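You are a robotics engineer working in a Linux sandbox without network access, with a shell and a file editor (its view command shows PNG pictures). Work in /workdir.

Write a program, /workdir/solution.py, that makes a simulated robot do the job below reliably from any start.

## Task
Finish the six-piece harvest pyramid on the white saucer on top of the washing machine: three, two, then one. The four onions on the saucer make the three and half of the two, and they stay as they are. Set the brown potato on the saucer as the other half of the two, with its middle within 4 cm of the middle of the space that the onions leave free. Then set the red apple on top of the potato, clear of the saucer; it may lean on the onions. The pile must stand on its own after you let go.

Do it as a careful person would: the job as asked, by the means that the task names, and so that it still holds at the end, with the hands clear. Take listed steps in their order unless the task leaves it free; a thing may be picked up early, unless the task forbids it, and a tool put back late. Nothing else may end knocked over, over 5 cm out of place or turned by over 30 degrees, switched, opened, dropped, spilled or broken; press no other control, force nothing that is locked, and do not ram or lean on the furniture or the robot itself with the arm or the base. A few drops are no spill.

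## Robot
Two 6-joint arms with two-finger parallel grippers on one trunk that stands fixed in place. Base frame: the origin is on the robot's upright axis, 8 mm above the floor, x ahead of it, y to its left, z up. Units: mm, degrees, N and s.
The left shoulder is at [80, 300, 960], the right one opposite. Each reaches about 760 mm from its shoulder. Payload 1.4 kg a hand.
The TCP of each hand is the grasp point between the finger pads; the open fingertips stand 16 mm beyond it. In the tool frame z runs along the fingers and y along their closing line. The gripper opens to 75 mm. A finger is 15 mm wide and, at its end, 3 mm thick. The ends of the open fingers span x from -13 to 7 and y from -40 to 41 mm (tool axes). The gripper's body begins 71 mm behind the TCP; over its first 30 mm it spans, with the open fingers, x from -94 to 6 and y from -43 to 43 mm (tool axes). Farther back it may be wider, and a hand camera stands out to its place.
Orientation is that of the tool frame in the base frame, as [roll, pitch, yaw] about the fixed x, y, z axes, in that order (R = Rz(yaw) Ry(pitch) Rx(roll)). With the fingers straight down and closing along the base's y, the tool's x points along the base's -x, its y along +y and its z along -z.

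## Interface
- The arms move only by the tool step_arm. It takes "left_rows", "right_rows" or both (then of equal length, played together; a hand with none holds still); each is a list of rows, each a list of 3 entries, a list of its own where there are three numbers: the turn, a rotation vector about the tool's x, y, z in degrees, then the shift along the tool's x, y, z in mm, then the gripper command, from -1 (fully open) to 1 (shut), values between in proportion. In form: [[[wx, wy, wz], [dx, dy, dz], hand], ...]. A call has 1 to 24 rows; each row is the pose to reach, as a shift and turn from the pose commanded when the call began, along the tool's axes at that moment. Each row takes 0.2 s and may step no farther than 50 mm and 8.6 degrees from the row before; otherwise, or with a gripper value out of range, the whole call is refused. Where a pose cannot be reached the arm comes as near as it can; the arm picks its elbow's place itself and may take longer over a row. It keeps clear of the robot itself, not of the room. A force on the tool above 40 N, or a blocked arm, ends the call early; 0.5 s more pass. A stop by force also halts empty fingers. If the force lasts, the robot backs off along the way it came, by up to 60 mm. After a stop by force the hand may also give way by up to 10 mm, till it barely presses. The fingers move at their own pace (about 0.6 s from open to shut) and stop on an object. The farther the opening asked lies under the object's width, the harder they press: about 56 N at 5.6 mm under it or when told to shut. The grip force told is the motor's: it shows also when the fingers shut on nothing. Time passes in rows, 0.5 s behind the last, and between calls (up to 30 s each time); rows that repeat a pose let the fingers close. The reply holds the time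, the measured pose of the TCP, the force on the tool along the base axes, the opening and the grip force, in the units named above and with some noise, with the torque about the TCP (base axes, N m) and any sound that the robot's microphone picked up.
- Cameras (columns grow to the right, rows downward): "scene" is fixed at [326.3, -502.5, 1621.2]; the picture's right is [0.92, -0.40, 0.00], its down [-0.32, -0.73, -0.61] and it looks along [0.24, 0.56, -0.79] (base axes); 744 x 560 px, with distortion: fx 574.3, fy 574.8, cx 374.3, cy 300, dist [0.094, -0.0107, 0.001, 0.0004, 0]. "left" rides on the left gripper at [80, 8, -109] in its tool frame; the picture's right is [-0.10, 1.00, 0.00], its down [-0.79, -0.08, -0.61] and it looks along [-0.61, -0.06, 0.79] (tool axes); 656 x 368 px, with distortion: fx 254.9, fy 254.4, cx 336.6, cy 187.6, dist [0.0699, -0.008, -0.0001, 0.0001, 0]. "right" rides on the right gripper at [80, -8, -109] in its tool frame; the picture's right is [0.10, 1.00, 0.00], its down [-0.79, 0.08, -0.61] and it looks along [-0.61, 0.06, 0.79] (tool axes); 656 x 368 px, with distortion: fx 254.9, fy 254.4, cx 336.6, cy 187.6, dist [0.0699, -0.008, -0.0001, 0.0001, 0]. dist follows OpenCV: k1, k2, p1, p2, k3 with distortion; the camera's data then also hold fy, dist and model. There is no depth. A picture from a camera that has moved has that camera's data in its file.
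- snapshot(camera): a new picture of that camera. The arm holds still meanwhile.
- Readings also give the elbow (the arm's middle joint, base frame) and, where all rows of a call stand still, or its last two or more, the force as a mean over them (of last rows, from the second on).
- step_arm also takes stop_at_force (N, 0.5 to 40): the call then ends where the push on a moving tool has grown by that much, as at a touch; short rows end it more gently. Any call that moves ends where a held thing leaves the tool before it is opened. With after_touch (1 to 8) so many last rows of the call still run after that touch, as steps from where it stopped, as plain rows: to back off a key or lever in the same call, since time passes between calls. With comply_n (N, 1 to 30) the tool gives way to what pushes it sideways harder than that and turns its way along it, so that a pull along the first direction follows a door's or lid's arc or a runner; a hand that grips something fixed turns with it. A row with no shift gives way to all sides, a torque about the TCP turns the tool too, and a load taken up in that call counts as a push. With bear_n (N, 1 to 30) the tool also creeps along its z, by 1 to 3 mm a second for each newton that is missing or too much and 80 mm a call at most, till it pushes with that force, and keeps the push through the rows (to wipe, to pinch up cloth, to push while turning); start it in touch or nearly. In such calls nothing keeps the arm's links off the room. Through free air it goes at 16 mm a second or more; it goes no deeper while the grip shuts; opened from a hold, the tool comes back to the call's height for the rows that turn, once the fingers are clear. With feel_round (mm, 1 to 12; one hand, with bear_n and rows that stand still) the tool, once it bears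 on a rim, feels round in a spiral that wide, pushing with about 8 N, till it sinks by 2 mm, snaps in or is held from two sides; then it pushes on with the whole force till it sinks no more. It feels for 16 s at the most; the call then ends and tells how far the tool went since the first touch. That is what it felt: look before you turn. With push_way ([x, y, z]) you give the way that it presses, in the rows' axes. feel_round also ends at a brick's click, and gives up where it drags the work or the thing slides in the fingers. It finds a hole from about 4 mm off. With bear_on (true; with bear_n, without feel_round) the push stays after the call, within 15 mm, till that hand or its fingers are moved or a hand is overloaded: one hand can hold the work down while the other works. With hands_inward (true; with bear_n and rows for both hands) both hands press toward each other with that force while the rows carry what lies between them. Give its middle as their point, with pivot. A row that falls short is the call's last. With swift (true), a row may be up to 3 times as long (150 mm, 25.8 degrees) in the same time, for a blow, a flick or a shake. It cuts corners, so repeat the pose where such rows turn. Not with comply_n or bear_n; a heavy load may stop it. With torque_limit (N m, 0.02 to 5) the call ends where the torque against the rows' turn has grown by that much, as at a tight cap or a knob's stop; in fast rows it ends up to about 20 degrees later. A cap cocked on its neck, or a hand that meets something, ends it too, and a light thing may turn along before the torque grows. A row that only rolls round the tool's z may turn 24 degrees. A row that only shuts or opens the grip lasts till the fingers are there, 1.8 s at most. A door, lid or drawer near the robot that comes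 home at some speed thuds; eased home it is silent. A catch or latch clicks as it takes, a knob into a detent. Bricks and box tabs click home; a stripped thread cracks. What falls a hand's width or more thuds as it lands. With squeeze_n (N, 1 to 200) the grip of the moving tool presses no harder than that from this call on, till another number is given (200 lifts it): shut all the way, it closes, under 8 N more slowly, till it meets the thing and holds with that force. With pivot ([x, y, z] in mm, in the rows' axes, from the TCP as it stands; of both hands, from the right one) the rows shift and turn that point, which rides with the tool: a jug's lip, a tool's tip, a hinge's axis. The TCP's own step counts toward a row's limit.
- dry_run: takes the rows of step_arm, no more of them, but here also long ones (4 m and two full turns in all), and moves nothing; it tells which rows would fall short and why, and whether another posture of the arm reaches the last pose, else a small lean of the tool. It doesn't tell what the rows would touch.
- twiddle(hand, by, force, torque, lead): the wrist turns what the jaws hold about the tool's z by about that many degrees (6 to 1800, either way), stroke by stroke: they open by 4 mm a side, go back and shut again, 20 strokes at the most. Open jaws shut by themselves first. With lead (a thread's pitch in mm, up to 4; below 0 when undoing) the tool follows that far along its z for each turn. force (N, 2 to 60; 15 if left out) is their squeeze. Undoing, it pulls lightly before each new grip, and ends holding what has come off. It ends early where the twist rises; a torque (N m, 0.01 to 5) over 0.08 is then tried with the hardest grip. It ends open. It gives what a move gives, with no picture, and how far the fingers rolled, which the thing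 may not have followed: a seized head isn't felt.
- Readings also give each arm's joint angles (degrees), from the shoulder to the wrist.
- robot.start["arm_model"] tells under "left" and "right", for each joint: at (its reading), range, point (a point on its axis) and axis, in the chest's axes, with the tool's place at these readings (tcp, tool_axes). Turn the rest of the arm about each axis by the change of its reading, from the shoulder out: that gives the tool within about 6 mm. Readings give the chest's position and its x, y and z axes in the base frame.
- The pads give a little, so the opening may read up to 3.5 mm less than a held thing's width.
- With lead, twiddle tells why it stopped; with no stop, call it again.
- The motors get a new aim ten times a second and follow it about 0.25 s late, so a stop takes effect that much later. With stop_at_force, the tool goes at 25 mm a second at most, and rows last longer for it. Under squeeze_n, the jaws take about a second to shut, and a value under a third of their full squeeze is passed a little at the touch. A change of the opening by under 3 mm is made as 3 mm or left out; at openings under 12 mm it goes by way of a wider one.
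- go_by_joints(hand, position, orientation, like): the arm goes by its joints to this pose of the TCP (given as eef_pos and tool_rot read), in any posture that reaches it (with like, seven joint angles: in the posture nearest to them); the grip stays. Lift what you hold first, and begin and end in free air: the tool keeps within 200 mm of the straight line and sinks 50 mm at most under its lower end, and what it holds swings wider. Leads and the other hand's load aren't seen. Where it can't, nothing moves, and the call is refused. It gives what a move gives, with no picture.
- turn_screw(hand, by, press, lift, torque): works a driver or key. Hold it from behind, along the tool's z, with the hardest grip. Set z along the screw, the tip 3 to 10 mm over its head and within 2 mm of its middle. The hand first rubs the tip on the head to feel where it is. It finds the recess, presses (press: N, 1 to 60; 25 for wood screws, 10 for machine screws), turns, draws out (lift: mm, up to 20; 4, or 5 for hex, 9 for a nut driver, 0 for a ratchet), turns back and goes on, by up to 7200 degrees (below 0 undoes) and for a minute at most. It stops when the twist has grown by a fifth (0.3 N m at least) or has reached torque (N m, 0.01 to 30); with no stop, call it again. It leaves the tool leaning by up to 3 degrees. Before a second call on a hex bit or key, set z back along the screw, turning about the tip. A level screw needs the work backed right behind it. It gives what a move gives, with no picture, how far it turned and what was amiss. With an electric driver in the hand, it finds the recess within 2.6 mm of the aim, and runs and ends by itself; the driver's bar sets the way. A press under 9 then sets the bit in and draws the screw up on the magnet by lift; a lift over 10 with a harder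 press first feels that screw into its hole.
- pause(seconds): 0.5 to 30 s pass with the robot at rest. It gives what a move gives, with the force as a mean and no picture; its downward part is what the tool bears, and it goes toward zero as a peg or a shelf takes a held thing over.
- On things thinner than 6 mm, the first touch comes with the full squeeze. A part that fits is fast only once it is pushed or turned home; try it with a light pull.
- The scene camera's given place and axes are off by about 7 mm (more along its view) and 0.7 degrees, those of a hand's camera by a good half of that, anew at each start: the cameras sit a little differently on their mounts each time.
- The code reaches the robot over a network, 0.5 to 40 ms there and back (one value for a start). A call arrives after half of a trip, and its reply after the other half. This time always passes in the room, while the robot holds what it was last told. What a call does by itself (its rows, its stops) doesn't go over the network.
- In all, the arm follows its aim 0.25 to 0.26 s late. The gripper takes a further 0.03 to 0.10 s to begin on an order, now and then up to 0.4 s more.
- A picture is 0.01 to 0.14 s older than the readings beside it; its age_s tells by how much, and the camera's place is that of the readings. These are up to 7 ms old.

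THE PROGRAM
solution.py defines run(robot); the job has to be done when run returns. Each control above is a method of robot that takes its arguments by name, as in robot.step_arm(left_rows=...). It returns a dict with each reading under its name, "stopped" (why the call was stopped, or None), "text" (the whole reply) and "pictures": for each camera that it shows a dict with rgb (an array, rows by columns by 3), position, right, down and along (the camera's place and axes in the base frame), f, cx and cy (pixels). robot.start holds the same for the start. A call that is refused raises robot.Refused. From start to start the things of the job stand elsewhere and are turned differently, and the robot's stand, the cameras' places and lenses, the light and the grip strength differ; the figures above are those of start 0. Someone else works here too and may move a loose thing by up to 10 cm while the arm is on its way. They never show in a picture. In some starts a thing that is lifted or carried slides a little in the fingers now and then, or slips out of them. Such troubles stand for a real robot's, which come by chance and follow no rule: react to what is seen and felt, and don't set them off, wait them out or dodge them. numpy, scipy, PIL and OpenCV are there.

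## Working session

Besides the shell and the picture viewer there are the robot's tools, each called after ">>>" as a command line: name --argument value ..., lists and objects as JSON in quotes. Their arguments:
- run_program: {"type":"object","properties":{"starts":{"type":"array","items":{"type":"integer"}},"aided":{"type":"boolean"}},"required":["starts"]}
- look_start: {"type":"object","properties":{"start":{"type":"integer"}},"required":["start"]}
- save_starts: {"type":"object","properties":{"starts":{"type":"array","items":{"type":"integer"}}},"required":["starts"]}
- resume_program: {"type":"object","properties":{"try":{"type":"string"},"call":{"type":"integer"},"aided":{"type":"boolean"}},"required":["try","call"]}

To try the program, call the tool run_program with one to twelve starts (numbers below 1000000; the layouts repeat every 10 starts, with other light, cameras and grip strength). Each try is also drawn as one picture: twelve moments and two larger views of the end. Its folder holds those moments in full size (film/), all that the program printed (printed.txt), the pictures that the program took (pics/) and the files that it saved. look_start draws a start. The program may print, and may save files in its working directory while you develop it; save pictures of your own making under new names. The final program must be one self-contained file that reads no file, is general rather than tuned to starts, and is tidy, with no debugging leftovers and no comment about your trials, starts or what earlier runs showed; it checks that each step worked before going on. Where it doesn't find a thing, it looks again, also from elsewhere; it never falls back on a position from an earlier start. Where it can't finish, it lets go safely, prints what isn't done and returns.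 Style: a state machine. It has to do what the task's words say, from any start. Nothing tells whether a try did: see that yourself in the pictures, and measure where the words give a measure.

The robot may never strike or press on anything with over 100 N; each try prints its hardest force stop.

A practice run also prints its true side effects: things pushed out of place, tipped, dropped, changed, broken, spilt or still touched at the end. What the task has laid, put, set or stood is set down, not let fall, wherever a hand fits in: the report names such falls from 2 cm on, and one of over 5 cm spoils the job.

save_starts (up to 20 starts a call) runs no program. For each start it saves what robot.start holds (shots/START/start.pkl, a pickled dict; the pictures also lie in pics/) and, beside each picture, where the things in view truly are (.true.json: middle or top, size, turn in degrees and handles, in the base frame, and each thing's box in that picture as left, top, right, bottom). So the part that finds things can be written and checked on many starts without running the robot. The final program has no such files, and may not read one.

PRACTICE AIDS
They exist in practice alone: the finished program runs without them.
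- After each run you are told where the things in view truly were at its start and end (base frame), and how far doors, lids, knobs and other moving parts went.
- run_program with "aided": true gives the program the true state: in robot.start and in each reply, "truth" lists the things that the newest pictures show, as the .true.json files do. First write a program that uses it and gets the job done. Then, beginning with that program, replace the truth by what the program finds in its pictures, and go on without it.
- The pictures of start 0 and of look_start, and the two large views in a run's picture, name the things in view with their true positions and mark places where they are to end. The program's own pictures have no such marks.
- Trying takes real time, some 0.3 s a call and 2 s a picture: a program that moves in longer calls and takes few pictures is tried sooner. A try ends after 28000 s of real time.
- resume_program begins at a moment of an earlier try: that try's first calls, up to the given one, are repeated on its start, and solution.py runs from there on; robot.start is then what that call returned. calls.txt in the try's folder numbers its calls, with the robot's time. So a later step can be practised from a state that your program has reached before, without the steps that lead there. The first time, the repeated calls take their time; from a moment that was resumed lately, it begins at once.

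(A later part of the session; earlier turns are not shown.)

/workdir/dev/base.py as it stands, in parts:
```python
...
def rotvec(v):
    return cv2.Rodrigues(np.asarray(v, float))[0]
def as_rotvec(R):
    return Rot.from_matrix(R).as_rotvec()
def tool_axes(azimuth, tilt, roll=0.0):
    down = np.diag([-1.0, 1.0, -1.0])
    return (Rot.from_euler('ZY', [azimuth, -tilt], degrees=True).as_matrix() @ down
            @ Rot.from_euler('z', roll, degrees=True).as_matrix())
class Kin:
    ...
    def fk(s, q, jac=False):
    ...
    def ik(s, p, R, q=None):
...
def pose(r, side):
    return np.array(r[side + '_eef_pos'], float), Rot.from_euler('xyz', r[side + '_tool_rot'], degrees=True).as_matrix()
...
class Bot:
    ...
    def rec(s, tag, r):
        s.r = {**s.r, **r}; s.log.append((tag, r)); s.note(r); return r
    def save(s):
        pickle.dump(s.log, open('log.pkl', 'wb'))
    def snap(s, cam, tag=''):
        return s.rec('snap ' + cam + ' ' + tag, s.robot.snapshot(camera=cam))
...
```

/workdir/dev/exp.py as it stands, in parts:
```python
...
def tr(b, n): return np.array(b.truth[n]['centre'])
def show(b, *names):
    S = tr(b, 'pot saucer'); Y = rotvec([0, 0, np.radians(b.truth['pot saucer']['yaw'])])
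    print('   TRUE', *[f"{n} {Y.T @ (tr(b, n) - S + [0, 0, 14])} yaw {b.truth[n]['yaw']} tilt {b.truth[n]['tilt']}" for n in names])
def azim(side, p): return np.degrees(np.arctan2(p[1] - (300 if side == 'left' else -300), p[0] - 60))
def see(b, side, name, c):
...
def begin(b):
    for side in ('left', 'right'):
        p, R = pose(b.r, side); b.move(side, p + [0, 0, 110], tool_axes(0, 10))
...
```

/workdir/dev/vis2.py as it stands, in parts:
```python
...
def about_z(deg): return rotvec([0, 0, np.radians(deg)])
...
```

View /workdir/pics/a.png

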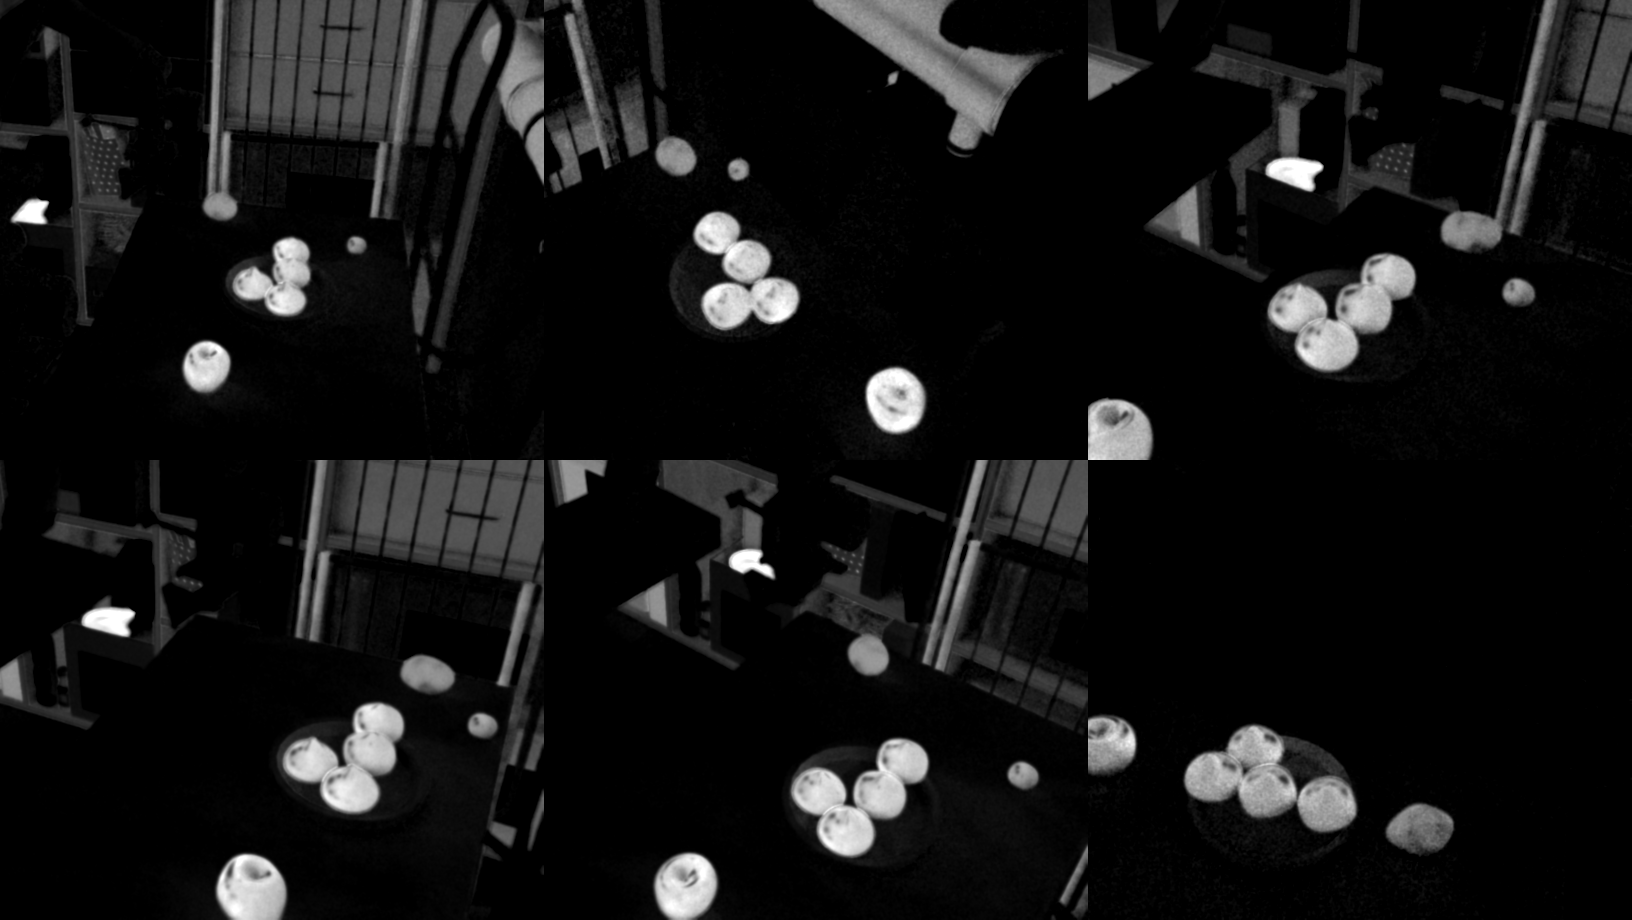

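```bash
cd /workdir; cat > dev/plot.py <<'E'
import numpy as np, cv2
def panel(title,*ys,w=400,h=230):
    im=np.full((h,w,3),255,np.uint8); lo=min(np.nanmin(y) for y in ys); hi=max(np.nanmax(y) for y in ys)+1e-6
    for y,c in zip(ys,[(200,80,0),(0,0,220),(0,150,0),(0,0,0)]):
        P=np.int32(np.c_[np.linspace(5,w-5,len(y)),h-8-(np.array(y)-lo)/(hi-lo)*(h-30)])
        cv2.polylines(im,[P],False,c,1,cv2.LINE_AA)
        for p in P: cv2.circle(im,tuple(int(a) for a in p),1,c,-1)
    cv2.putText(im,f'{title} {lo:.1f}..{hi:.1f}',(5,14),0,.45,(0,0,0)); cv2.rectangle(im,(0,0),(w-1,h-1),(180,180,180)); return im
def grid(ps,n=4,f='pics/a.png'):
    while len(ps)%n: ps.append(ps[0]*0)
    cv2.imwrite(f,np.vstack([np.hstack(ps[i:i+n]) for i in range(0,len(ps),n)]))
E
cat > dev/a7.py <<'E'
import sys; sys.path.insert(0,'dev')
from base import *
from plot import *
st,out=pickle.load(open(sys.argv[1]+'/id.pkl','rb')); K=Kin(st,'right')
Q=np.array([np.array(r['right_joint angles'])[K.keep] for *_,r in out]); QC=np.array([K.ik(p,R,q)[0] for (_,p,R,_),q in zip(out,Q)])
QM=np.array([K.ik(*pose(r,'right'),q)[0] for (*_,r),q in zip(out,Q)])
P=np.array([r['right_eef_pos'] for *_,r in out]); PC=np.array([o[1] for o in out]); n=len(out)//2
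ps=[]
for h in range(2):
    sl=slice(h*n,h*n+n)
    ps+=[panel('xyz'[i],PC[sl,i],P[sl,i]) for i in range(3)]+[panel(f'q{i+1}',QC[sl,i],Q[sl,i],QM[sl,i]) for i in range(5)]
grid(ps)
E
python3 dev/a7.py runs/005_start5
```

```text
(no output)
```

View /workdir/pics/a.png

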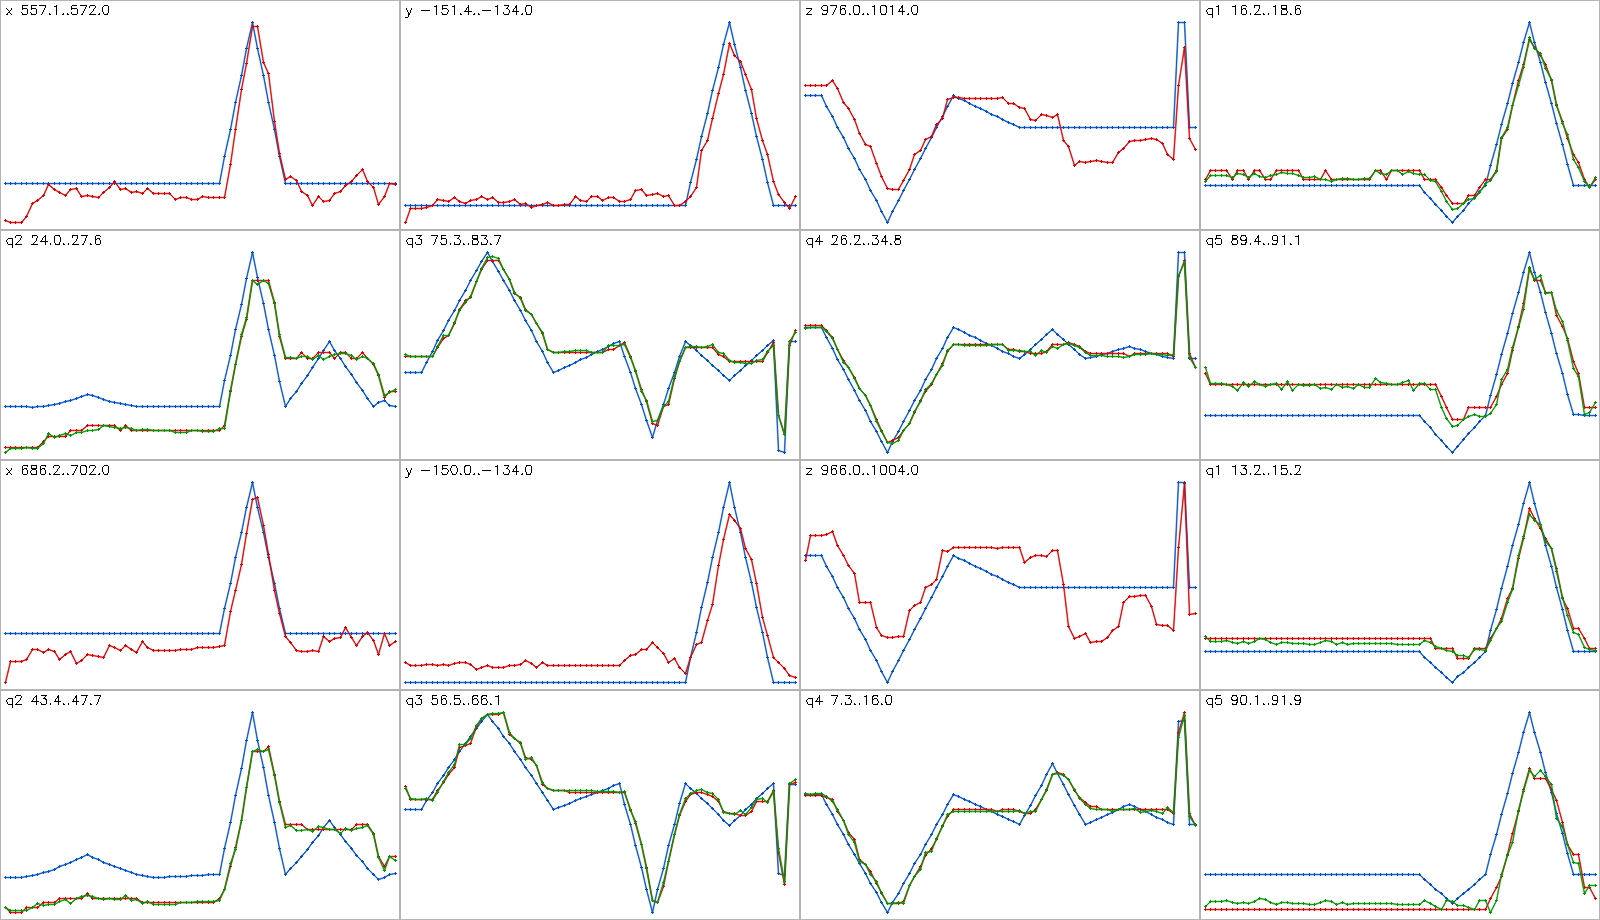

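```bash
cd /workdir; python3 -c "
import pickle
log=pickle.load(open('runs/004_start3/log.pkl','rb'))
for tag,r in log[-5:]:
    print(tag,[(t['name'][:3],t['centre'][2],t['tilt'],t['foot_top_z'],t['size']) for t in r['truth'] if 'size' in t and t['tilt']>0])
"
cat > dev/ctl.py <<'E'
PLAY = np.array([0.15, 0.65, 0.45, 0.4, 0.2, 0.15])
class Arm:
    def __init__(s, b, side):
        s.b = b; s.side = side; s.k = Kin(b.robot.start, side); s.q = s.k.q0.copy(); s.read()
        s.aim = s.q.copy(); s.way = np.zeros(6); s.grip = -1.
    def read(s):
        s.p, s.R = pose(s.b.r, s.side); s.q = s.k.ik(s.p, s.R, np.array(s.b.r[s.side + '_joint angles'])[s.k.keep])[0]
    def send(s, aims, grips=None, **kw):
        for i in range(0, len(aims), 24):
            p0, R0 = s.k.fk(s.aim); rows = []
            for j, q in enumerate(aims[i:i + 24]):
                p, R = s.k.fk(q); rows.append([np.degrees(as_rotvec(R0.T @ R)).tolist(), (R0.T @ (p - p0)).tolist(), grips[j] if grips else s.grip])
            r = s.b.rec('move ' + s.side, s.b.robot.step_arm(**{s.side + '_rows': rows}, **kw)); s.aim = q.copy(); s.read()
            r['aim'] = s.aim.copy(); r['q'] = s.q.copy()
            if r['stopped']: print('STOP', r['stopped'])
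    def move(s, p, R, speed=30, lead=None):
        lead = s.aim - s.q if lead is None else lead.copy()
        w = as_rotvec(s.R.T @ R); d = np.array(p) - s.p
        n = int(max(1, np.ceil(np.linalg.norm(d) / speed), np.ceil(np.degrees(np.linalg.norm(w)) / 5)))
        q = s.q.copy(); aims = []; mark = q.copy()
        for f in (np.arange(n) + 1) / n:
            q, e = s.k.ik(s.p + f * d, s.R @ rotvec(f * w), q)
            go = np.abs(q - mark) > 0.08; way = np.where(go, np.sign(q - mark), s.way); mark = np.where(go, q, mark)
            lead += PLAY * (way - s.way); s.way = way; aims.append(q + lead)
        if e > 1: print('UNREACH', e)
        s.send(aims)
        return s.p - p
    def settle(s, p, R, tol=(1.5, 1.5, 3), n=5, **kw):
        es = []
        for i in range(n):
            es.append(s.move(p, R, **kw))
            if (np.abs(es[-1]) < tol).all(): break
        print('  settle', *es)
    def hand(s, g, **kw):
        s.grip = g; s.send([s.aim], **kw)
def pick2(b, a, name, R, depth, up=0):
    side = a.side; c = tr(b, name) + [0, 0, 8]
    for d in (90, 40):
        a.settle(c - R[:, 2] * d, R, n=2); c = see(b, side, name, c)
    a.settle(c - R[:, 2] * 35, R)
    a.settle(c - R[:, 2] * depth + [0, 0, up], R, speed=8); show(b, name)
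    a.hand(1, squeeze_n=20); show(b, name)
    a.move(a.p + [0, 0, 60] - R[:, 2] * [15, 15, 0], R, speed=15); show(b, name)
def lower(b, a, R, name, goal, press=9):
    """down from a hover till the arm stalls"""
    lead = None; stall = 0; zs = []
    for i in range(30):
        e = goal - tr(b, name); z = a.p[2]
        if stall: a.send([a.aim + dq])
        else:
            dq = a.k.ik(a.p + [0, 0, -2.5], a.R, a.q)[0] - a.q
            if i == 0: off = a.p - tr(b, name)
            a.move(np.r_[(goal + off)[:2], z - 2.5], R)
        zs.append(a.p[2] - z)
        if z - a.p[2] > 1.2: stall = 0; lead = a.aim - a.q
        else: stall += 2.5
        if stall >= press and lead is not None: break
    print('  lower', np.array(zs))
    return lead
E
cat > dev/e4.py <<'E'
def run(robot):
    b = Bot(robot); res = []
    rng = np.random.default_rng(int(abs(robot.start['pictures']['scene']['position'][0]) * 10))
    try:
        begin(b); b.move('left', [300, 380, 1050], tool_axes(10, 20)); b.snap('scene')
        a = Arm(b, 'right')
        pick2(b, a, 'apple', tool_axes(azim('right', tr(b, 'apple')), 50), 3, 3)
        P = tr(b, 'potato'); R = tool_axes(azim('right', P), 50)
        a.move(a.p + [0, 0, 50], a.R)
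        a.move(P + [-30, -40, 110], R)
        t0 = rng.uniform(0, 360)
        for r, t in [(0, 0)] + [(r, t0 + k * 360 / n) for r, n in ((3, 4), (6, 6), (9, 6), (12, 6), (15, 6)) for k in range(n)]:
            P = tr(b, 'potato'); Y = about_z(b.truth['potato']['yaw'])
            g = P + Y @ about_z(t) @ [r, 0, 54]
            for i in range(2): a.settle(a.p + g + [0, 0, 14] - tr(b, 'apple'), R, speed=10, n=3)
            lead = lower(b, a, R, 'apple', g)
            def st(): return f"{Y.T @ (tr(b, 'apple') - tr(b, 'potato'))} t{b.truth['apple']['tilt']}/{b.truth['potato']['tilt']}"
            s = st(); a.hand(-1); s += ' > ' + st(); b.rec('pause', robot.pause(seconds=3)); s += ' > ' + st(); print('TRIAL', r, round(t) % 360, s)
            if tr(b, 'apple')[2] < g[2] - 6: break
            a.hand(1, squeeze_n=20); a.move(a.p + [0, 0, 20], R, 8, lead)
    finally:
        b.save(); print('\n' * 40)
E
cat dev/base.py dev/vis.py dev/vis2.py dev/exp.py dev/ctl.py dev/e4.py > solution.py
```

```text
hand right [('app', 919.0, 62, [866.0, 972.0], [68.0, 68.0, 62.0]), ('oni', 915.0, 2, [887.0, 943.0], [60.0, 60.0, 54.0]), ('oni', 914.0, 1, [886.0, 941.0], [60.0, 60.0, 54.0]), ('oni', 912.0, 59, [864.0, 960.0], [60.0, 60.0, 54.0])]
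move right [('pot', 912.0, 28, [878.0, 946.0], [73.0, 52.0, 46.0]), ('app', 917.0, 90, [873.0, 962.0], [68.0, 68.0, 62.0]), ('oni', 885.0, 50, [838.0, 933.0], [60.0, 60.0, 54.0])]
snap right  [('pot', 912.0, 29, [877.0, 948.0], [73.0, 52.0, 46.0]), ('app', 917.0, 90, [873.0, 962.0], [68.0, 68.0, 62.0]), ('oni', 885.0, 50, [838.0, 933.0], [60.0, 60.0, 54.0])]
move right [('pot', 910.0, 48, [868.0, 952.0], [73.0, 52.0, 46.0]), ('app', 917.0, 90, [873.0, 962.0], [68.0, 68.0, 62.0]), ('oni', 885.0, 50, [838.0, 933.0], [60.0, 60.0, 54.0])]
snap scene  [('pot', 910.0, 48, [868.0, 952.0], [73.0, 52.0, 46.0]), ('app', 917.0, 90, [873.0, 962.0], [68.0, 68.0, 62.0]), ('oni', 885.0, 50, [838.0, 933.0], [60.0, 60.0, 54.0])]
```

>>> run_program --starts '[9,19]' --aided true

```text
start 9: the program crashed; ended at 44 s after 42 calls; force stops 0; side effects: apple is still touched; picture: runs/006_start9/film.png
truly, at the start (base frame, mm): potato middle [453.0, 215.0, 880.0], turned -114.0 degrees; pot saucer middle [550.0, 43.0, 871.0], turned 1.0 degrees; apple middle [495.0, -128.0, 888.0], turned 157.0 degrees; washing machine power button middle [376.0, -307.0, 810.0], slid to -0.0 (shut 0.0, open 3.0); washing machine start button middle [376.0, -307.0, 764.0], slid to -0.0 (shut 0.0, open 3.0); detergent drawer middle [428.0, 139.0, 774.0], slid to 0.0 (shut 0.0, open 140.0); onion middle [567.0, 104.0, 912.0], turned 1.0 degrees; washing machine programme dial middle [359.0, -52.0, 785.0], turned to -0.0 degrees (shut 0.0, open 240.0); walnut middle [676.0, 211.0, 872.0], turned 1.0 degrees; onion middle [572.0, 44.0, 912.0], turned 1.0 degrees; onion middle [517.0, 8.0, 912.0], turned 1.0 degrees; onion middle [570.0, -17.0, 912.0], turned 1.0 degrees
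truly, at the end (base frame, mm): potato middle [455.0, 215.0, 880.0], turned -114.0 degrees; pot saucer middle [550.0, 43.0, 871.0], turned 1.0 degrees; apple middle [418.0, 173.0, 914.0], turned -176.0 degrees; detergent drawer middle [428.0, 139.0, 774.0], slid to 0.0 (shut 0.0, open 140.0); onion middle [567.0, 104.0, 912.0], turned 1.0 degrees; onion middle [517.0, 8.0, 912.0], turned 1.0 degrees; onion middle [572.0, 44.0, 912.0], turned 1.0 degrees; onion middle [570.0, -17.0, 912.0], turned 1.0 degrees; walnut middle [676.0, 211.0, 872.0], turned 1.0 degrees
truly, parts that move: washing machine power button slides from 0 (shut) to 3 (open) mm: -0 at the start, -0 to -0 on the way, -0 at the end; washing machine start button slides from 0 (shut) to 3 (open) mm: -0 at the start, -0 to -0 on the way, -0 at the end; detergent drawer slides from 0 (shut) to 140 (open) mm: 0 at the start, 0 to 0 on the way, 0 at the end; washing machine programme dial turns from 0 (shut) to 240 (open) degrees: -0 at the start, -0 to -0 on the way, -0 at the end
t 1.6 left to [397. 303. 996.] err [-0.5  0.9 -5.3] rot [0.2 1.  0.1] F [1.3, -0.8, -0.8] gap 74.9 stop None
t 3.1 right to [ 397. -301.  995.] err [-0.2 -0.3 -5.9] rot [ 0.2  0.9 -0.6] F [0.3, -0.1, -1.9] gap 74.9 stop None
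t 4.6 left to [ 300  380 1050] err [2.2 1.5 4.7] rot [ 0.4 -1.  -0. ] F [3.1, -0.3, 3.0] gap 74.9 stop None
  settle [-2.1  0.7  6.1] [ 1.5 -1.1 -1.6]
calib [ 7.5 -0.5 -3.5] 0.6346871
   saw apple [ 490.9 -133.2  889.6  157. ] vs truth [-4.1 -5.2  1.6] 0 1.0 in tool [ 2.7 -1.1 88.4]
  settle [-3.9  1.4 -2.1] [1.4 0.9 1. ]
   saw apple [ 496.4 -129.   888.7  157. ] vs truth [ 1.4 -1.   0.7] 0 0.85 in tool [-4.3  1.3 44.9]
  settle [ 0.  -1.  -0.7]
  settle [1.8 0.4 1.7] [0.8 0.4 0.9]
   TRUE apple [ -57. -171.   31.] yaw 153.0 tilt 0
   TRUE apple [ -56. -174.   31.] yaw 152.0 tilt 0
   TRUE apple [ -73.1 -179.8   79. ] yaw 153.0 tilt 3
  settle [-1.9 -1.  -1.1] [ 1.6 -0.4 -2. ] [-0.6  0.3  0.3]
  settle [ 0.4 -1.3 -1.5]
  lower [-3.5 -2.8  0.9 -5.7  0.1 -1.   0.4 -0.7]
TRIAL 0 0 [-2.7 -1.2 54. ] t1/0 > [-2.7 -1.2 54. ] t0/0 > [-2.7 -1.2 54. ] t0/0
UNREACH 22.241314354780112
  settle [0.8 0.4 0.2]
  settle [-2.3 -1.4 -9.5] [-0.1 -2.7 -9.9] [-4.3 -3.8 -2.1]









































Traceback (most recent call last):
  File "solution.py", line 377, in run
    lead = lower(b, a, R, 'apple', g)
  File "solution.py", line 355, in lower
    a.move(np.r_[(goal + off)[:2], z - 2.5], R)
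    ~~~~~~^^^^^^^^^^^^^^^^^^^^^^^^^^^^^^^^^^^^^
  File "solution.py", line 328, in move
    s.send(aims)
    ~~~~~~^^^^^^
  File "solution.py", line 315, in send
    r = s.b.rec('move ' + s.side, s.b.robot.step_arm(**{s.side + '_rows': rows}, **kw)); s.aim = q.copy(); s.read()
                                  ~~~~~~~~~~~~~~~~~~^^^^^^^^^^^^^^^^^^^^^^^^^^^^^^^^^^
Refused: row 2 steps farther than a row can; nothing moved

start 19: the program crashed; ended at 60 s after 58 calls; force stops 0; side effects: apple is still touched; picture: runs/006_start19/film.png
truly, at the start (base frame, mm): potato middle [453.0, 215.0, 875.0], turned -114.0 degrees; pot saucer middle [550.0, 43.0, 866.0], turned 1.0 degrees; apple middle [495.0, -128.0, 883.0], turned 157.0 degrees; washing machine power button middle [376.0, -307.0, 805.0], slid to -0.0 (shut 0.0, open 3.0); washing machine start button middle [376.0, -307.0, 759.0], slid to -0.0 (shut 0.0, open 3.0); detergent drawer middle [428.0, 139.0, 769.0], slid to 0.0 (shut 0.0, open 140.0); onion middle [567.0, 104.0, 907.0], turned 1.0 degrees; washing machine programme dial middle [359.0, -52.0, 780.0], turned to -0.0 degrees (shut 0.0, open 240.0); walnut middle [676.0, 211.0, 867.0], turned 1.0 degrees; onion middle [572.0, 44.0, 907.0], turned 1.0 degrees; onion middle [517.0, 8.0, 907.0], turned 1.0 degrees; onion middle [570.0, -17.0, 907.0], turned 1.0 degrees
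truly, at the end (base frame, mm): potato middle [453.0, 215.0, 875.0], turned -113.0 degrees; pot saucer middle [550.0, 43.0, 866.0], turned 1.0 degrees; apple middle [403.0, 143.0, 886.0], turned -174.0 degrees; detergent drawer middle [428.0, 139.0, 769.0], slid to 0.0 (shut 0.0, open 140.0); onion middle [567.0, 104.0, 907.0], turned 1.0 degrees; onion middle [517.0, 8.0, 907.0], turned 1.0 degrees; onion middle [572.0, 44.0, 907.0], turned 1.0 degrees; onion middle [570.0, -17.0, 907.0], turned 1.0 degrees; walnut middle [676.0, 211.0, 867.0], turned 1.0 degrees
truly, parts that move: washing machine power button slides from 0 (shut) to 3 (open) mm: -0 at the start, -0 to -0 on the way, -0 at the end; washing machine start button slides from 0 (shut) to 3 (open) mm: -0 at the start, -0 to -0 on the way, -0 at the end; detergent drawer slides from 0 (shut) to 140 (open) mm: 0 at the start, 0 to 0 on the way, 0 at the end; washing machine programme dial turns from 0 (shut) to 240 (open) degrees: -0 at the start, -0 to -0 on the way, -0 at the end
050] err [3.2 0.5 4.6] rot [ 0.3 -1.  -0.1] F [2.3, 1.9, 2.4] gap 75.0 stop None
  settle [1.3 0.4 5.9] [-1.4  0.7 -2.8]
calib [-2.5  4.5  0. ] 0.62058496
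   saw apple [ 490.2 -131.8  884.1  157. ] vs truth [-4.8 -3.8  1.1] 0 1.0 in tool [-0.2 -3.4 89.2]
  settle [-0.8  0.4  1.8]
   saw apple [ 496.  -129.6  883.1  157. ] vs truth [ 1.  -1.6  0.1] 0 0.92 in tool [-4.9 -0.7 46.8]
  settle [ 0.7 -0.6 -0.4]
  settle [0.4 0.7 0.6]
   TRUE apple [ -58. -170.   31.] yaw 156.0 tilt 0
   TRUE apple [ -57. -173.   31.] yaw 155.0 tilt 0
   TRUE apple [ -75.2 -181.7   79. ] yaw 155.0 tilt 3
  settle [ 1.4 -1.5  1.4]
  settle [ 0.1  0.6 -5.2] [-1.2 -1.3 -4.1] [0.5 1.  7.4]
  lower [-11.    0.3  -1.   -1.9   0.9  -2.7  -6.2   0.8   0.1   0.1  -0.2]
TRIAL 0 0 [ 0.8 -1.8 54. ] t1/0 > [ 1.7 -1.4 54. ] t0/0 > [ 1.7 -1.4 54. ] t0/0
  settle [-0.7 -0.9 -9. ] [ 1.3 -0.5  7.6] [-0.9  0.2 -2.9]
  settle [-0.  -0.8  1.9]
  lower [-5.3 -0.3 -4.  -3.1 -0.2 -2.9  0.1  0.2 -0.5  0.5]
TRIAL 3 29 [ 1.1  2.6 54. ] t0/0 > [ 0.7  3.5 54. ] t0/0 > [ 0.7  3.5 54. ] t0/0
UNREACH 13.482979166205281
UNREACH 11.935308785018623
UNREACH 11.935308785034689
UNREACH 11.935308785030553
  settle [ -3.   -2.  -11.8] [ -1.1  -2.  -12.4] [ -3.4  -4.9 -13. ]
UNREACH 10.206567921213804
UNREACH 10.206567921203835
UNREACH 10.206567921205947









































Traceback (most recent call last):
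  File "solution.py", line 376, in run
    for i in range(2): a.settle(a.p + g + [0, 0, 14] - tr(b, 'apple'), R, speed=10, n=3)
                       ~~~~~~~~^^^^^^^^^^^^^^^^^^^^^^^^^^^^^^^^^^^^^^^^^^^^^^^^^^^^^^^^^
  File "solution.py", line 333, in settle
    es.append(s.move(p, R, **kw))
              ~~~~~~^^^^^^^^^^^^
  File "solution.py", line 328, in move
    s.send(aims)
    ~~~~~~^^^^^^
  File "solution.py", line 315, in send
    r = s.b.rec('move ' + s.side, s.b.robot.step_arm(**{s.side + '_rows': rows}, **kw)); s.aim = q.copy(); s.read()
                                  ~~~~~~~~~~~~~~~~~~^^^^^^^^^^^^^^^^^^^^^^^^^^^^^^^^^^
Refused: row 11 steps farther than a row can; nothing moved
```

```bash
cd /workdir; ls runs; grep -v '^$' runs/*_start9/printed.txt | head -30 | cut -c1-170; grep -h -E 'TRIAL|UNRE|STOP' runs/*9/printed.txt
```

```text
002_start0
003_start3
004_start3
005_start5
006_start19
006_start9
t 1.6 left to [397. 303. 996.] err [-0.5  0.9 -5.3] rot [0.2 1.  0.1] F [1.3, -0.8, -0.8] gap 74.9 stop None
t 3.1 right to [ 397. -301.  995.] err [-0.2 -0.3 -5.9] rot [ 0.2  0.9 -0.6] F [0.3, -0.1, -1.9] gap 74.9 stop None
t 4.6 left to [ 300  380 1050] err [2.2 1.5 4.7] rot [ 0.4 -1.  -0. ] F [3.1, -0.3, 3.0] gap 74.9 stop None
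  settle [-2.1  0.7  6.1] [ 1.5 -1.1 -1.6]
calib [ 7.5 -0.5 -3.5] 0.6346871
   saw apple [ 490.9 -133.2  889.6  157. ] vs truth [-4.1 -5.2  1.6] 0 1.0 in tool [ 2.7 -1.1 88.4]
  settle [-3.9  1.4 -2.1] [1.4 0.9 1. ]
   saw apple [ 496.4 -129.   888.7  157. ] vs truth [ 1.4 -1.   0.7] 0 0.85 in tool [-4.3  1.3 44.9]
  settle [ 0.  -1.  -0.7]
  settle [1.8 0.4 1.7] [0.8 0.4 0.9]
   TRUE apple [ -57. -171.   31.] yaw 153.0 tilt 0
   TRUE apple [ -56. -174.   31.] yaw 152.0 tilt 0
   TRUE apple [ -73.1 -179.8   79. ] yaw 153.0 tilt 3
  settle [-1.9 -1.  -1.1] [ 1.6 -0.4 -2. ] [-0.6  0.3  0.3]
  settle [ 0.4 -1.3 -1.5]
  lower [-3.5 -2.8  0.9 -5.7  0.1 -1.   0.4 -0.7]
TRIAL 0 0 [-2.7 -1.2 54. ] t1/0 > [-2.7 -1.2 54. ] t0/0 > [-2.7 -1.2 54. ] t0/0
UNREACH 22.241314354780112
  settle [0.8 0.4 0.2]
  settle [-2.3 -1.4 -9.5] [-0.1 -2.7 -9.9] [-4.3 -3.8 -2.1]
Traceback (most recent call last):
  File "solution.py", line 377, in run
    lead = lower(b, a, R, 'apple', g)
  File "solution.py", line 355, in lower
    a.move(np.r_[(goal + off)[:2], z - 2.5], R)
    ~~~~~~^^^^^^^^^^^^^^^^^^^^^^^^^^^^^^^^^^^^^
TRIAL 0 0 [ 0.8 -1.8 54. ] t1/0 > [ 1.7 -1.4 54. ] t0/0 > [ 1.7 -1.4 54. ] t0/0
TRIAL 3 29 [ 1.1  2.6 54. ] t0/0 > [ 0.7  3.5 54. ] t0/0 > [ 0.7  3.5 54. ] t0/0
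UNREACH 13.482979166205281
UNREACH 11.935308785018623
UNREACH 11.935308785034689
UNREACH 11.935308785030553
UNREACH 10.206567921213804
UNREACH 10.206567921203835
UNREACH 10.206567921205947
TRIAL 0 0 [-2.7 -1.2 54. ] t1/0 > [-2.7 -1.2 54. ] t0/0 > [-2.7 -1.2 54. ] t0/0
UNREACH 22.241314354780112
```

```bash
cd /workdir; sed -i "s/R = tool_axes(azim('right', P), 50)/R = tool_axes(azim('right', P), 63)/; s/b.save(); print('.n' \* 40)/b.save(); sys.stdout.flush()/; s/    b = Bot(robot); res = \[\]/    import sys; sys.stdout = open('out.txt', 'w'); b = Bot(robot)/; s/((3, 4), (6, 6), (9, 6), (12, 6), (15, 6))/((5, 4), (7, 5), (9, 6), (12, 6), (15, 6))/" dev/e4.py
cat dev/base.py dev/vis.py dev/vis2.py dev/exp.py dev/ctl.py dev/e4.py > solution.py
```

```text
(no output)
```

>>> run_program --starts '[9,19,29]' --aided true

```text
start 9: the program ran to its end; ended at 34 s after 30 calls; force stops 0; side effects: apple on the floor; picture: runs/007_start9/film.png
truly, at the start (base frame, mm): potato middle [453.0, 215.0, 880.0], turned -114.0 degrees; pot saucer middle [550.0, 43.0, 871.0], turned 1.0 degrees; apple middle [495.0, -128.0, 888.0], turned 157.0 degrees; washing machine power button middle [376.0, -307.0, 810.0], slid to -0.0 (shut 0.0, open 3.0); washing machine start button middle [376.0, -307.0, 764.0], slid to -0.0 (shut 0.0, open 3.0); detergent drawer middle [428.0, 139.0, 774.0], slid to 0.0 (shut 0.0, open 140.0); onion middle [567.0, 104.0, 912.0], turned 1.0 degrees; washing machine programme dial middle [359.0, -52.0, 785.0], turned to -0.0 degrees (shut 0.0, open 240.0); walnut middle [676.0, 211.0, 872.0], turned 1.0 degrees; onion middle [572.0, 44.0, 912.0], turned 1.0 degrees; onion middle [517.0, 8.0, 912.0], turned 1.0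 degrees; onion middle [570.0, -17.0, 912.0], turned 1.0 degrees
truly, at the end (base frame, mm): potato middle [453.0, 214.0, 880.0], turned -113.0 degrees; pot saucer middle [550.0, 43.0, 871.0], turned 1.0 degrees; onion middle [567.0, 104.0, 912.0], turned 1.0 degrees; detergent drawer middle [428.0, 139.0, 774.0], slid to 0.0 (shut 0.0, open 140.0); onion middle [572.0, 44.0, 912.0], turned 1.0 degrees; onion middle [517.0, 8.0, 912.0], turned 1.0 degrees; walnut middle [676.0, 211.0, 872.0], turned 1.0 degrees; onion middle [570.0, -17.0, 912.0], turned 1.0 degrees
truly, parts that move: washing machine power button slides from 0 (shut) to 3 (open) mm: -0 at the start, -0 to -0 on the way, -0 at the end; washing machine start button slides from 0 (shut) to 3 (open) mm: -0 at the start, -0 to -0 on the way, -0 at the end; detergent drawer slides from 0 (shut) to 140 (open) mm: 0 at the start, 0 to 0 on the way, 0 at the end; washing machine programme dial turns from 0 (shut) to 240 (open) degrees: -0 at the start, -0 to -0 on the way, -0 at the end

start 19: the program ran to its end; ended at 31 s after 27 calls; force stops 0; side effects: apple on the floor; picture: runs/007_start19/film.png
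truly, at the start (base frame, mm): potato middle [453.0, 215.0, 875.0], turned -114.0 degrees; pot saucer middle [550.0, 43.0, 866.0], turned 1.0 degrees; apple middle [495.0, -128.0, 883.0], turned 157.0 degrees; washing machine power button middle [376.0, -307.0, 805.0], slid to -0.0 (shut 0.0, open 3.0); washing machine start button middle [376.0, -307.0, 759.0], slid to -0.0 (shut 0.0, open 3.0); detergent drawer middle [428.0, 139.0, 769.0], slid to 0.0 (shut 0.0, open 140.0); onion middle [567.0, 104.0, 907.0], turned 1.0 degrees; washing machine programme dial middle [359.0, -52.0, 780.0], turned to -0.0 degrees (shut 0.0, open 240.0); walnut middle [676.0, 211.0, 867.0], turned 1.0 degrees; onion middle [572.0, 44.0, 907.0], turned 1.0 degrees; onion middle [517.0, 8.0, 907.0], turned 1.0 degrees; onion middle [570.0, -17.0, 907.0], turned 1.0 degrees
truly, at the end (base frame, mm): potato middle [452.0, 214.0, 875.0], turned -113.0 degrees; pot saucer middle [550.0, 43.0, 866.0], turned 1.0 degrees; onion middle [567.0, 104.0, 907.0], turned 1.0 degrees; detergent drawer middle [428.0, 139.0, 769.0], slid to 0.0 (shut 0.0, open 140.0); onion middle [572.0, 44.0, 907.0], turned 1.0 degrees; onion middle [517.0, 8.0, 907.0], turned 1.0 degrees; walnut middle [676.0, 211.0, 867.0], turned 1.0 degrees; onion middle [570.0, -17.0, 907.0], turned 1.0 degrees
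truly, parts that move: washing machine power button slides from 0 (shut) to 3 (open) mm: -0 at the start, -0 to -0 on the way, -0 at the end; washing machine start button slides from 0 (shut) to 3 (open) mm: -0 at the start, -0 to -0 on the way, -0 at the end; detergent drawer slides from 0 (shut) to 140 (open) mm: 0 at the start, 0 to 0 on the way, 0 at the end; washing machine programme dial turns from 0 (shut) to 240 (open) degrees: -0 at the start, -0 to -0 on the way, -0 at the end

start 29: the program ran to its end; ended at 33 s after 29 calls; force stops 0; side effects: apple on the floor; picture: runs/007_start29/film.png
truly, at the start (base frame, mm): potato middle [453.0, 215.0, 864.0], turned -114.0 degrees; pot saucer middle [550.0, 43.0, 855.0], turned 1.0 degrees; apple middle [495.0, -128.0, 872.0], turned 157.0 degrees; washing machine power button middle [376.0, -307.0, 794.0], slid to -0.0 (shut 0.0, open 3.0); washing machine start button middle [376.0, -307.0, 748.0], slid to -0.0 (shut 0.0, open 3.0); detergent drawer middle [428.0, 139.0, 758.0], slid to 0.0 (shut 0.0, open 140.0); onion middle [567.0, 104.0, 896.0], turned 1.0 degrees; washing machine programme dial middle [359.0, -52.0, 769.0], turned to -0.0 degrees (shut 0.0, open 240.0); walnut middle [676.0, 211.0, 856.0], turned 1.0 degrees; onion middle [572.0, 44.0, 896.0], turned 1.0 degrees; onion middle [517.0, 8.0, 896.0], turned 1.0 degrees; onion middle [570.0, -17.0, 896.0], turned 1.0 degrees
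truly, at the end (base frame, mm): potato middle [453.0, 214.0, 864.0], turned -114.0 degrees; pot saucer middle [550.0, 43.0, 855.0], turned 1.0 degrees; apple middle [-77.0, 718.0, 22.0], turned 130.0 degrees; onion middle [567.0, 104.0, 896.0], turned 1.0 degrees; detergent drawer middle [428.0, 139.0, 758.0], slid to 0.0 (shut 0.0, open 140.0); onion middle [572.0, 44.0, 896.0], turned 1.0 degrees; onion middle [517.0, 8.0, 896.0], turned 1.0 degrees; walnut middle [676.0, 211.0, 856.0], turned 1.0 degrees; onion middle [570.0, -17.0, 896.0], turned 1.0 degrees
truly, parts that move: washing machine power button slides from 0 (shut) to 3 (open) mm: -0 at the start, -0 to -0 on the way, -0 at the end; washing machine start button slides from 0 (shut) to 3 (open) mm: -0 at the start, -0 to -0 on the way, -0 at the end; detergent drawer slides from 0 (shut) to 140 (open) mm: 0 at the start, 0 to 0 on the way, 0 at the end; washing machine programme dial turns from 0 (shut) to 240 (open) degrees: -0 at the start, -0 to -0 on the way, -0 at the end
```

```bash
cd /workdir; grep -h -E 'TRIAL|UNRE|STOP' runs/007*/out.txt; grep -h lower runs/007*/out.txt | head -12
```

```text
TRIAL 0 0 [-4.1 -0.7 56. ] t13/0 > [-272.5   41.8 -711. ] t53/0 > [-613.2   12.7 -841. ] t64/0
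TRIAL 0 0 [-3.1 -0.3 57. ] t13/0 > [-219.8  -49.7 -552. ] t62/0 > [-244.9 -689.2 -842. ] t0/0
TRIAL 0 0 [-5.  -1.1 56. ] t14/0 > [-325.6  126.5 -750. ] t123/0 > [-497.5  316.  -837. ] t129/0
  lower [-2.8 -2.3 -2.8 -3.9  0.8 -0.7 -0.4  0.1]
  lower [-4.4 -1.2 -4.7 -0.6 -1.2 -0.6 -0.4  0.4 -0.2]
  lower [-2.5 -5.  -2.1 -1.3 -0.9  0.5 -0.4  0.1]
```

```bash
cd /workdir; sed -i "s/R = tool_axes(azim('right', P), 63)/R = tool_axes(azim('right', P), 59)/; s/'apple')), 50), 3, 3)/'apple')), 58), 3, 3)/" dev/e4.py
cat dev/base.py dev/vis.py dev/vis2.py dev/exp.py dev/ctl.py dev/e4.py > solution.py
```

```text
(no output)
```

>>> run_program --starts '[9,19,29]' --aided true

```text
start 9: the program crashed; ended at 336 s after 340 calls; force stops 0; side effects: apple on the floor; picture: runs/008_start9/film.png
truly, at the start (base frame, mm): potato middle [453.0, 215.0, 880.0], turned -114.0 degrees; pot saucer middle [550.0, 43.0, 871.0], turned 1.0 degrees; apple middle [495.0, -128.0, 888.0], turned 157.0 degrees; washing machine power button middle [376.0, -307.0, 810.0], slid to -0.0 (shut 0.0, open 3.0); washing machine start button middle [376.0, -307.0, 764.0], slid to -0.0 (shut 0.0, open 3.0); detergent drawer middle [428.0, 139.0, 774.0], slid to 0.0 (shut 0.0, open 140.0); onion middle [567.0, 104.0, 912.0], turned 1.0 degrees; washing machine programme dial middle [359.0, -52.0, 785.0], turned to -0.0 degrees (shut 0.0, open 240.0); walnut middle [676.0, 211.0, 872.0], turned 1.0 degrees; onion middle [572.0, 44.0, 912.0], turned 1.0 degrees; onion middle [517.0, 8.0, 912.0], turned 1.0 degrees; onion middle [570.0, -17.0, 912.0], turned 1.0 degrees
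truly, at the end (base frame, mm): potato middle [457.0, 216.0, 880.0], turned -116.0 degrees; pot saucer middle [550.0, 43.0, 871.0], turned 1.0 degrees; apple middle [436.0, 337.0, 726.0], turned -158.0 degrees; onion middle [567.0, 104.0, 912.0], turned 1.0 degrees; detergent drawer middle [428.0, 139.0, 774.0], slid to 0.0 (shut 0.0, open 140.0); walnut middle [676.0, 211.0, 872.0], turned 1.0 degrees; onion middle [572.0, 44.0, 912.0], turned 1.0 degrees; onion middle [517.0, 8.0, 912.0], turned 1.0 degrees; onion middle [570.0, -17.0, 912.0], turned 1.0 degrees
truly, parts that move: washing machine power button slides from 0 (shut) to 3 (open) mm: -0 at the start, -0 to -0 on the way, -0 at the end; washing machine start button slides from 0 (shut) to 3 (open) mm: -0 at the start, -0 to -0 on the way, -0 at the end; detergent drawer slides from 0 (shut) to 140 (open) mm: 0 at the start, 0 to 0 on the way, 0 at the end; washing machine programme dial turns from 0 (shut) to 240 (open) degrees: -0 at the start, -0 to -0 on the way, -0 at the end
Traceback (most recent call last):
  File "solution.py", line 381, in run
    a.hand(1, squeeze_n=20); a.move(a.p + [0, 0, 20], R, 8, lead)
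                             ~~~~~~^^^^^^^^^^^^^^^^^^^^^^^^^^^^^^
  File "solution.py", line 328, in move
    s.send(aims)
    ~~~~~~^^^^^^
  File "solution.py", line 315, in send
    r = s.b.rec('move ' + s.side, s.b.robot.step_arm(**{s.side + '_rows': rows}, **kw)); s.aim = q.copy(); s.read()
                                  ~~~~~~~~~~~~~~~~~~^^^^^^^^^^^^^^^^^^^^^^^^^^^^^^^^^^
Refused: row 3 steps farther than a row can; nothing moved

start 19: the program crashed; ended at 144 s after 135 calls; force stops 0; side effects: none; picture: runs/008_start19/film.png
truly, at the start (base frame, mm): potato middle [453.0, 215.0, 875.0], turned -114.0 degrees; pot saucer middle [550.0, 43.0, 866.0], turned 1.0 degrees; apple middle [495.0, -128.0, 883.0], turned 157.0 degrees; washing machine power button middle [376.0, -307.0, 805.0], slid to -0.0 (shut 0.0, open 3.0); washing machine start button middle [376.0, -307.0, 759.0], slid to -0.0 (shut 0.0, open 3.0); detergent drawer middle [428.0, 139.0, 769.0], slid to 0.0 (shut 0.0, open 140.0); onion middle [567.0, 104.0, 907.0], turned 1.0 degrees; washing machine programme dial middle [359.0, -52.0, 780.0], turned to -0.0 degrees (shut 0.0, open 240.0); walnut middle [676.0, 211.0, 867.0], turned 1.0 degrees; onion middle [572.0, 44.0, 907.0], turned 1.0 degrees; onion middle [517.0, 8.0, 907.0], turned 1.0 degrees; onion middle [570.0, -17.0, 907.0], turned 1.0 degrees
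truly, at the end (base frame, mm): potato middle [454.0, 216.0, 875.0], turned -114.0 degrees; pot saucer middle [550.0, 43.0, 866.0], turned 1.0 degrees; apple middle [456.0, 208.0, 929.0], turned -174.0 degrees; washing machine programme dial middle [359.0, -52.0, 780.0], turned to -0.0 degrees (shut 0.0, open 240.0); detergent drawer middle [428.0, 139.0, 769.0], slid to 0.0 (shut 0.0, open 140.0); onion middle [517.0, 8.0, 907.0], turned 1.0 degrees; onion middle [570.0, -17.0, 907.0], turned 1.0 degrees; onion middle [572.0, 44.0, 907.0], turned 1.0 degrees; onion middle [567.0, 104.0, 907.0], turned 1.0 degrees; washing machine door middle [305.0, -47.0, 462.0], turned to 14.0 degrees (shut 0.0, open 120.0)
truly, parts that move: washing machine power button slides from 0 (shut) to 3 (open) mm: -0 at the start, -0 to -0 on the way, -0 at the end; washing machine start button slides from 0 (shut) to 3 (open) mm: -0 at the start, -0 to -0 on the way, -0 at the end; detergent drawer slides from 0 (shut) to 140 (open) mm: 0 at the start, 0 to 0 on the way, 0 at the end; washing machine programme dial turns from 0 (shut) to 240 (open) degrees: -0 at the start, -0 to -0 on the way, -0 at the end; washing machine door turns from 0 (shut) to 120 (open) degrees: 14 at the start, 14 to 14 on the way, 14 at the end
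Traceback (most recent call last):
  File "solution.py", line 381, in run
    a.hand(1, squeeze_n=20); a.move(a.p + [0, 0, 20], R, 8, lead)
                             ~~~~~~^^^^^^^^^^^^^^^^^^^^^^^^^^^^^^
  File "solution.py", line 328, in move
    s.send(aims)
    ~~~~~~^^^^^^
  File "solution.py", line 315, in send
    r = s.b.rec('move ' + s.side, s.b.robot.step_arm(**{s.side + '_rows': rows}, **kw)); s.aim = q.copy(); s.read()
                                  ~~~~~~~~~~~~~~~~~~^^^^^^^^^^^^^^^^^^^^^^^^^^^^^^^^^^
Refused: row 1 steps farther than a row can; nothing moved

start 29: the program ran to its end; ended at 400 s after 413 calls; force stops 0; side effects: apple on the floor; picture: runs/008_start29/film.png
truly, at the start (base frame, mm): potato middle [453.0, 215.0, 864.0], turned -114.0 degrees; pot saucer middle [550.0, 43.0, 855.0], turned 1.0 degrees; apple middle [495.0, -128.0, 872.0], turned 157.0 degrees; washing machine power button middle [376.0, -307.0, 794.0], slid to -0.0 (shut 0.0, open 3.0); washing machine start button middle [376.0, -307.0, 748.0], slid to -0.0 (shut 0.0, open 3.0); detergent drawer middle [428.0, 139.0, 758.0], slid to 0.0 (shut 0.0, open 140.0); onion middle [567.0, 104.0, 896.0], turned 1.0 degrees; washing machine programme dial middle [359.0, -52.0, 769.0], turned to -0.0 degrees (shut 0.0, open 240.0); walnut middle [676.0, 211.0, 856.0], turned 1.0 degrees; onion middle [572.0, 44.0, 896.0], turned 1.0 degrees; onion middle [517.0, 8.0, 896.0], turned 1.0 degrees; onion middle [570.0, -17.0, 896.0], turned 1.0 degrees
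truly, at the end (base frame, mm): potato middle [456.0, 215.0, 864.0], turned -116.0 degrees; pot saucer middle [550.0, 43.0, 855.0], turned 1.0 degrees; onion middle [567.0, 104.0, 896.0], turned 1.0 degrees; detergent drawer middle [428.0, 139.0, 758.0], slid to 0.0 (shut 0.0, open 140.0); onion middle [572.0, 44.0, 896.0], turned 1.0 degrees; onion middle [517.0, 8.0, 896.0], turned 1.0 degrees; walnut middle [676.0, 211.0, 856.0], turned 1.0 degrees; onion middle [570.0, -17.0, 896.0], turned 1.0 degrees
truly, parts that move: washing machine power button slides from 0 (shut) to 3 (open) mm: -0 at the start, -0 to -0 on the way, -0 at the end; washing machine start button slides from 0 (shut) to 3 (open) mm: -0 at the start, -0 to -0 on the way, -0 at the end; detergent drawer slides from 0 (shut) to 140 (open) mm: 0 at the start, 0 to 0 on the way, 0 at the end; washing machine programme dial turns from 0 (shut) to 240 (open) degrees: -0 at the start, -0 to -0 on the way, -0 at the end
```

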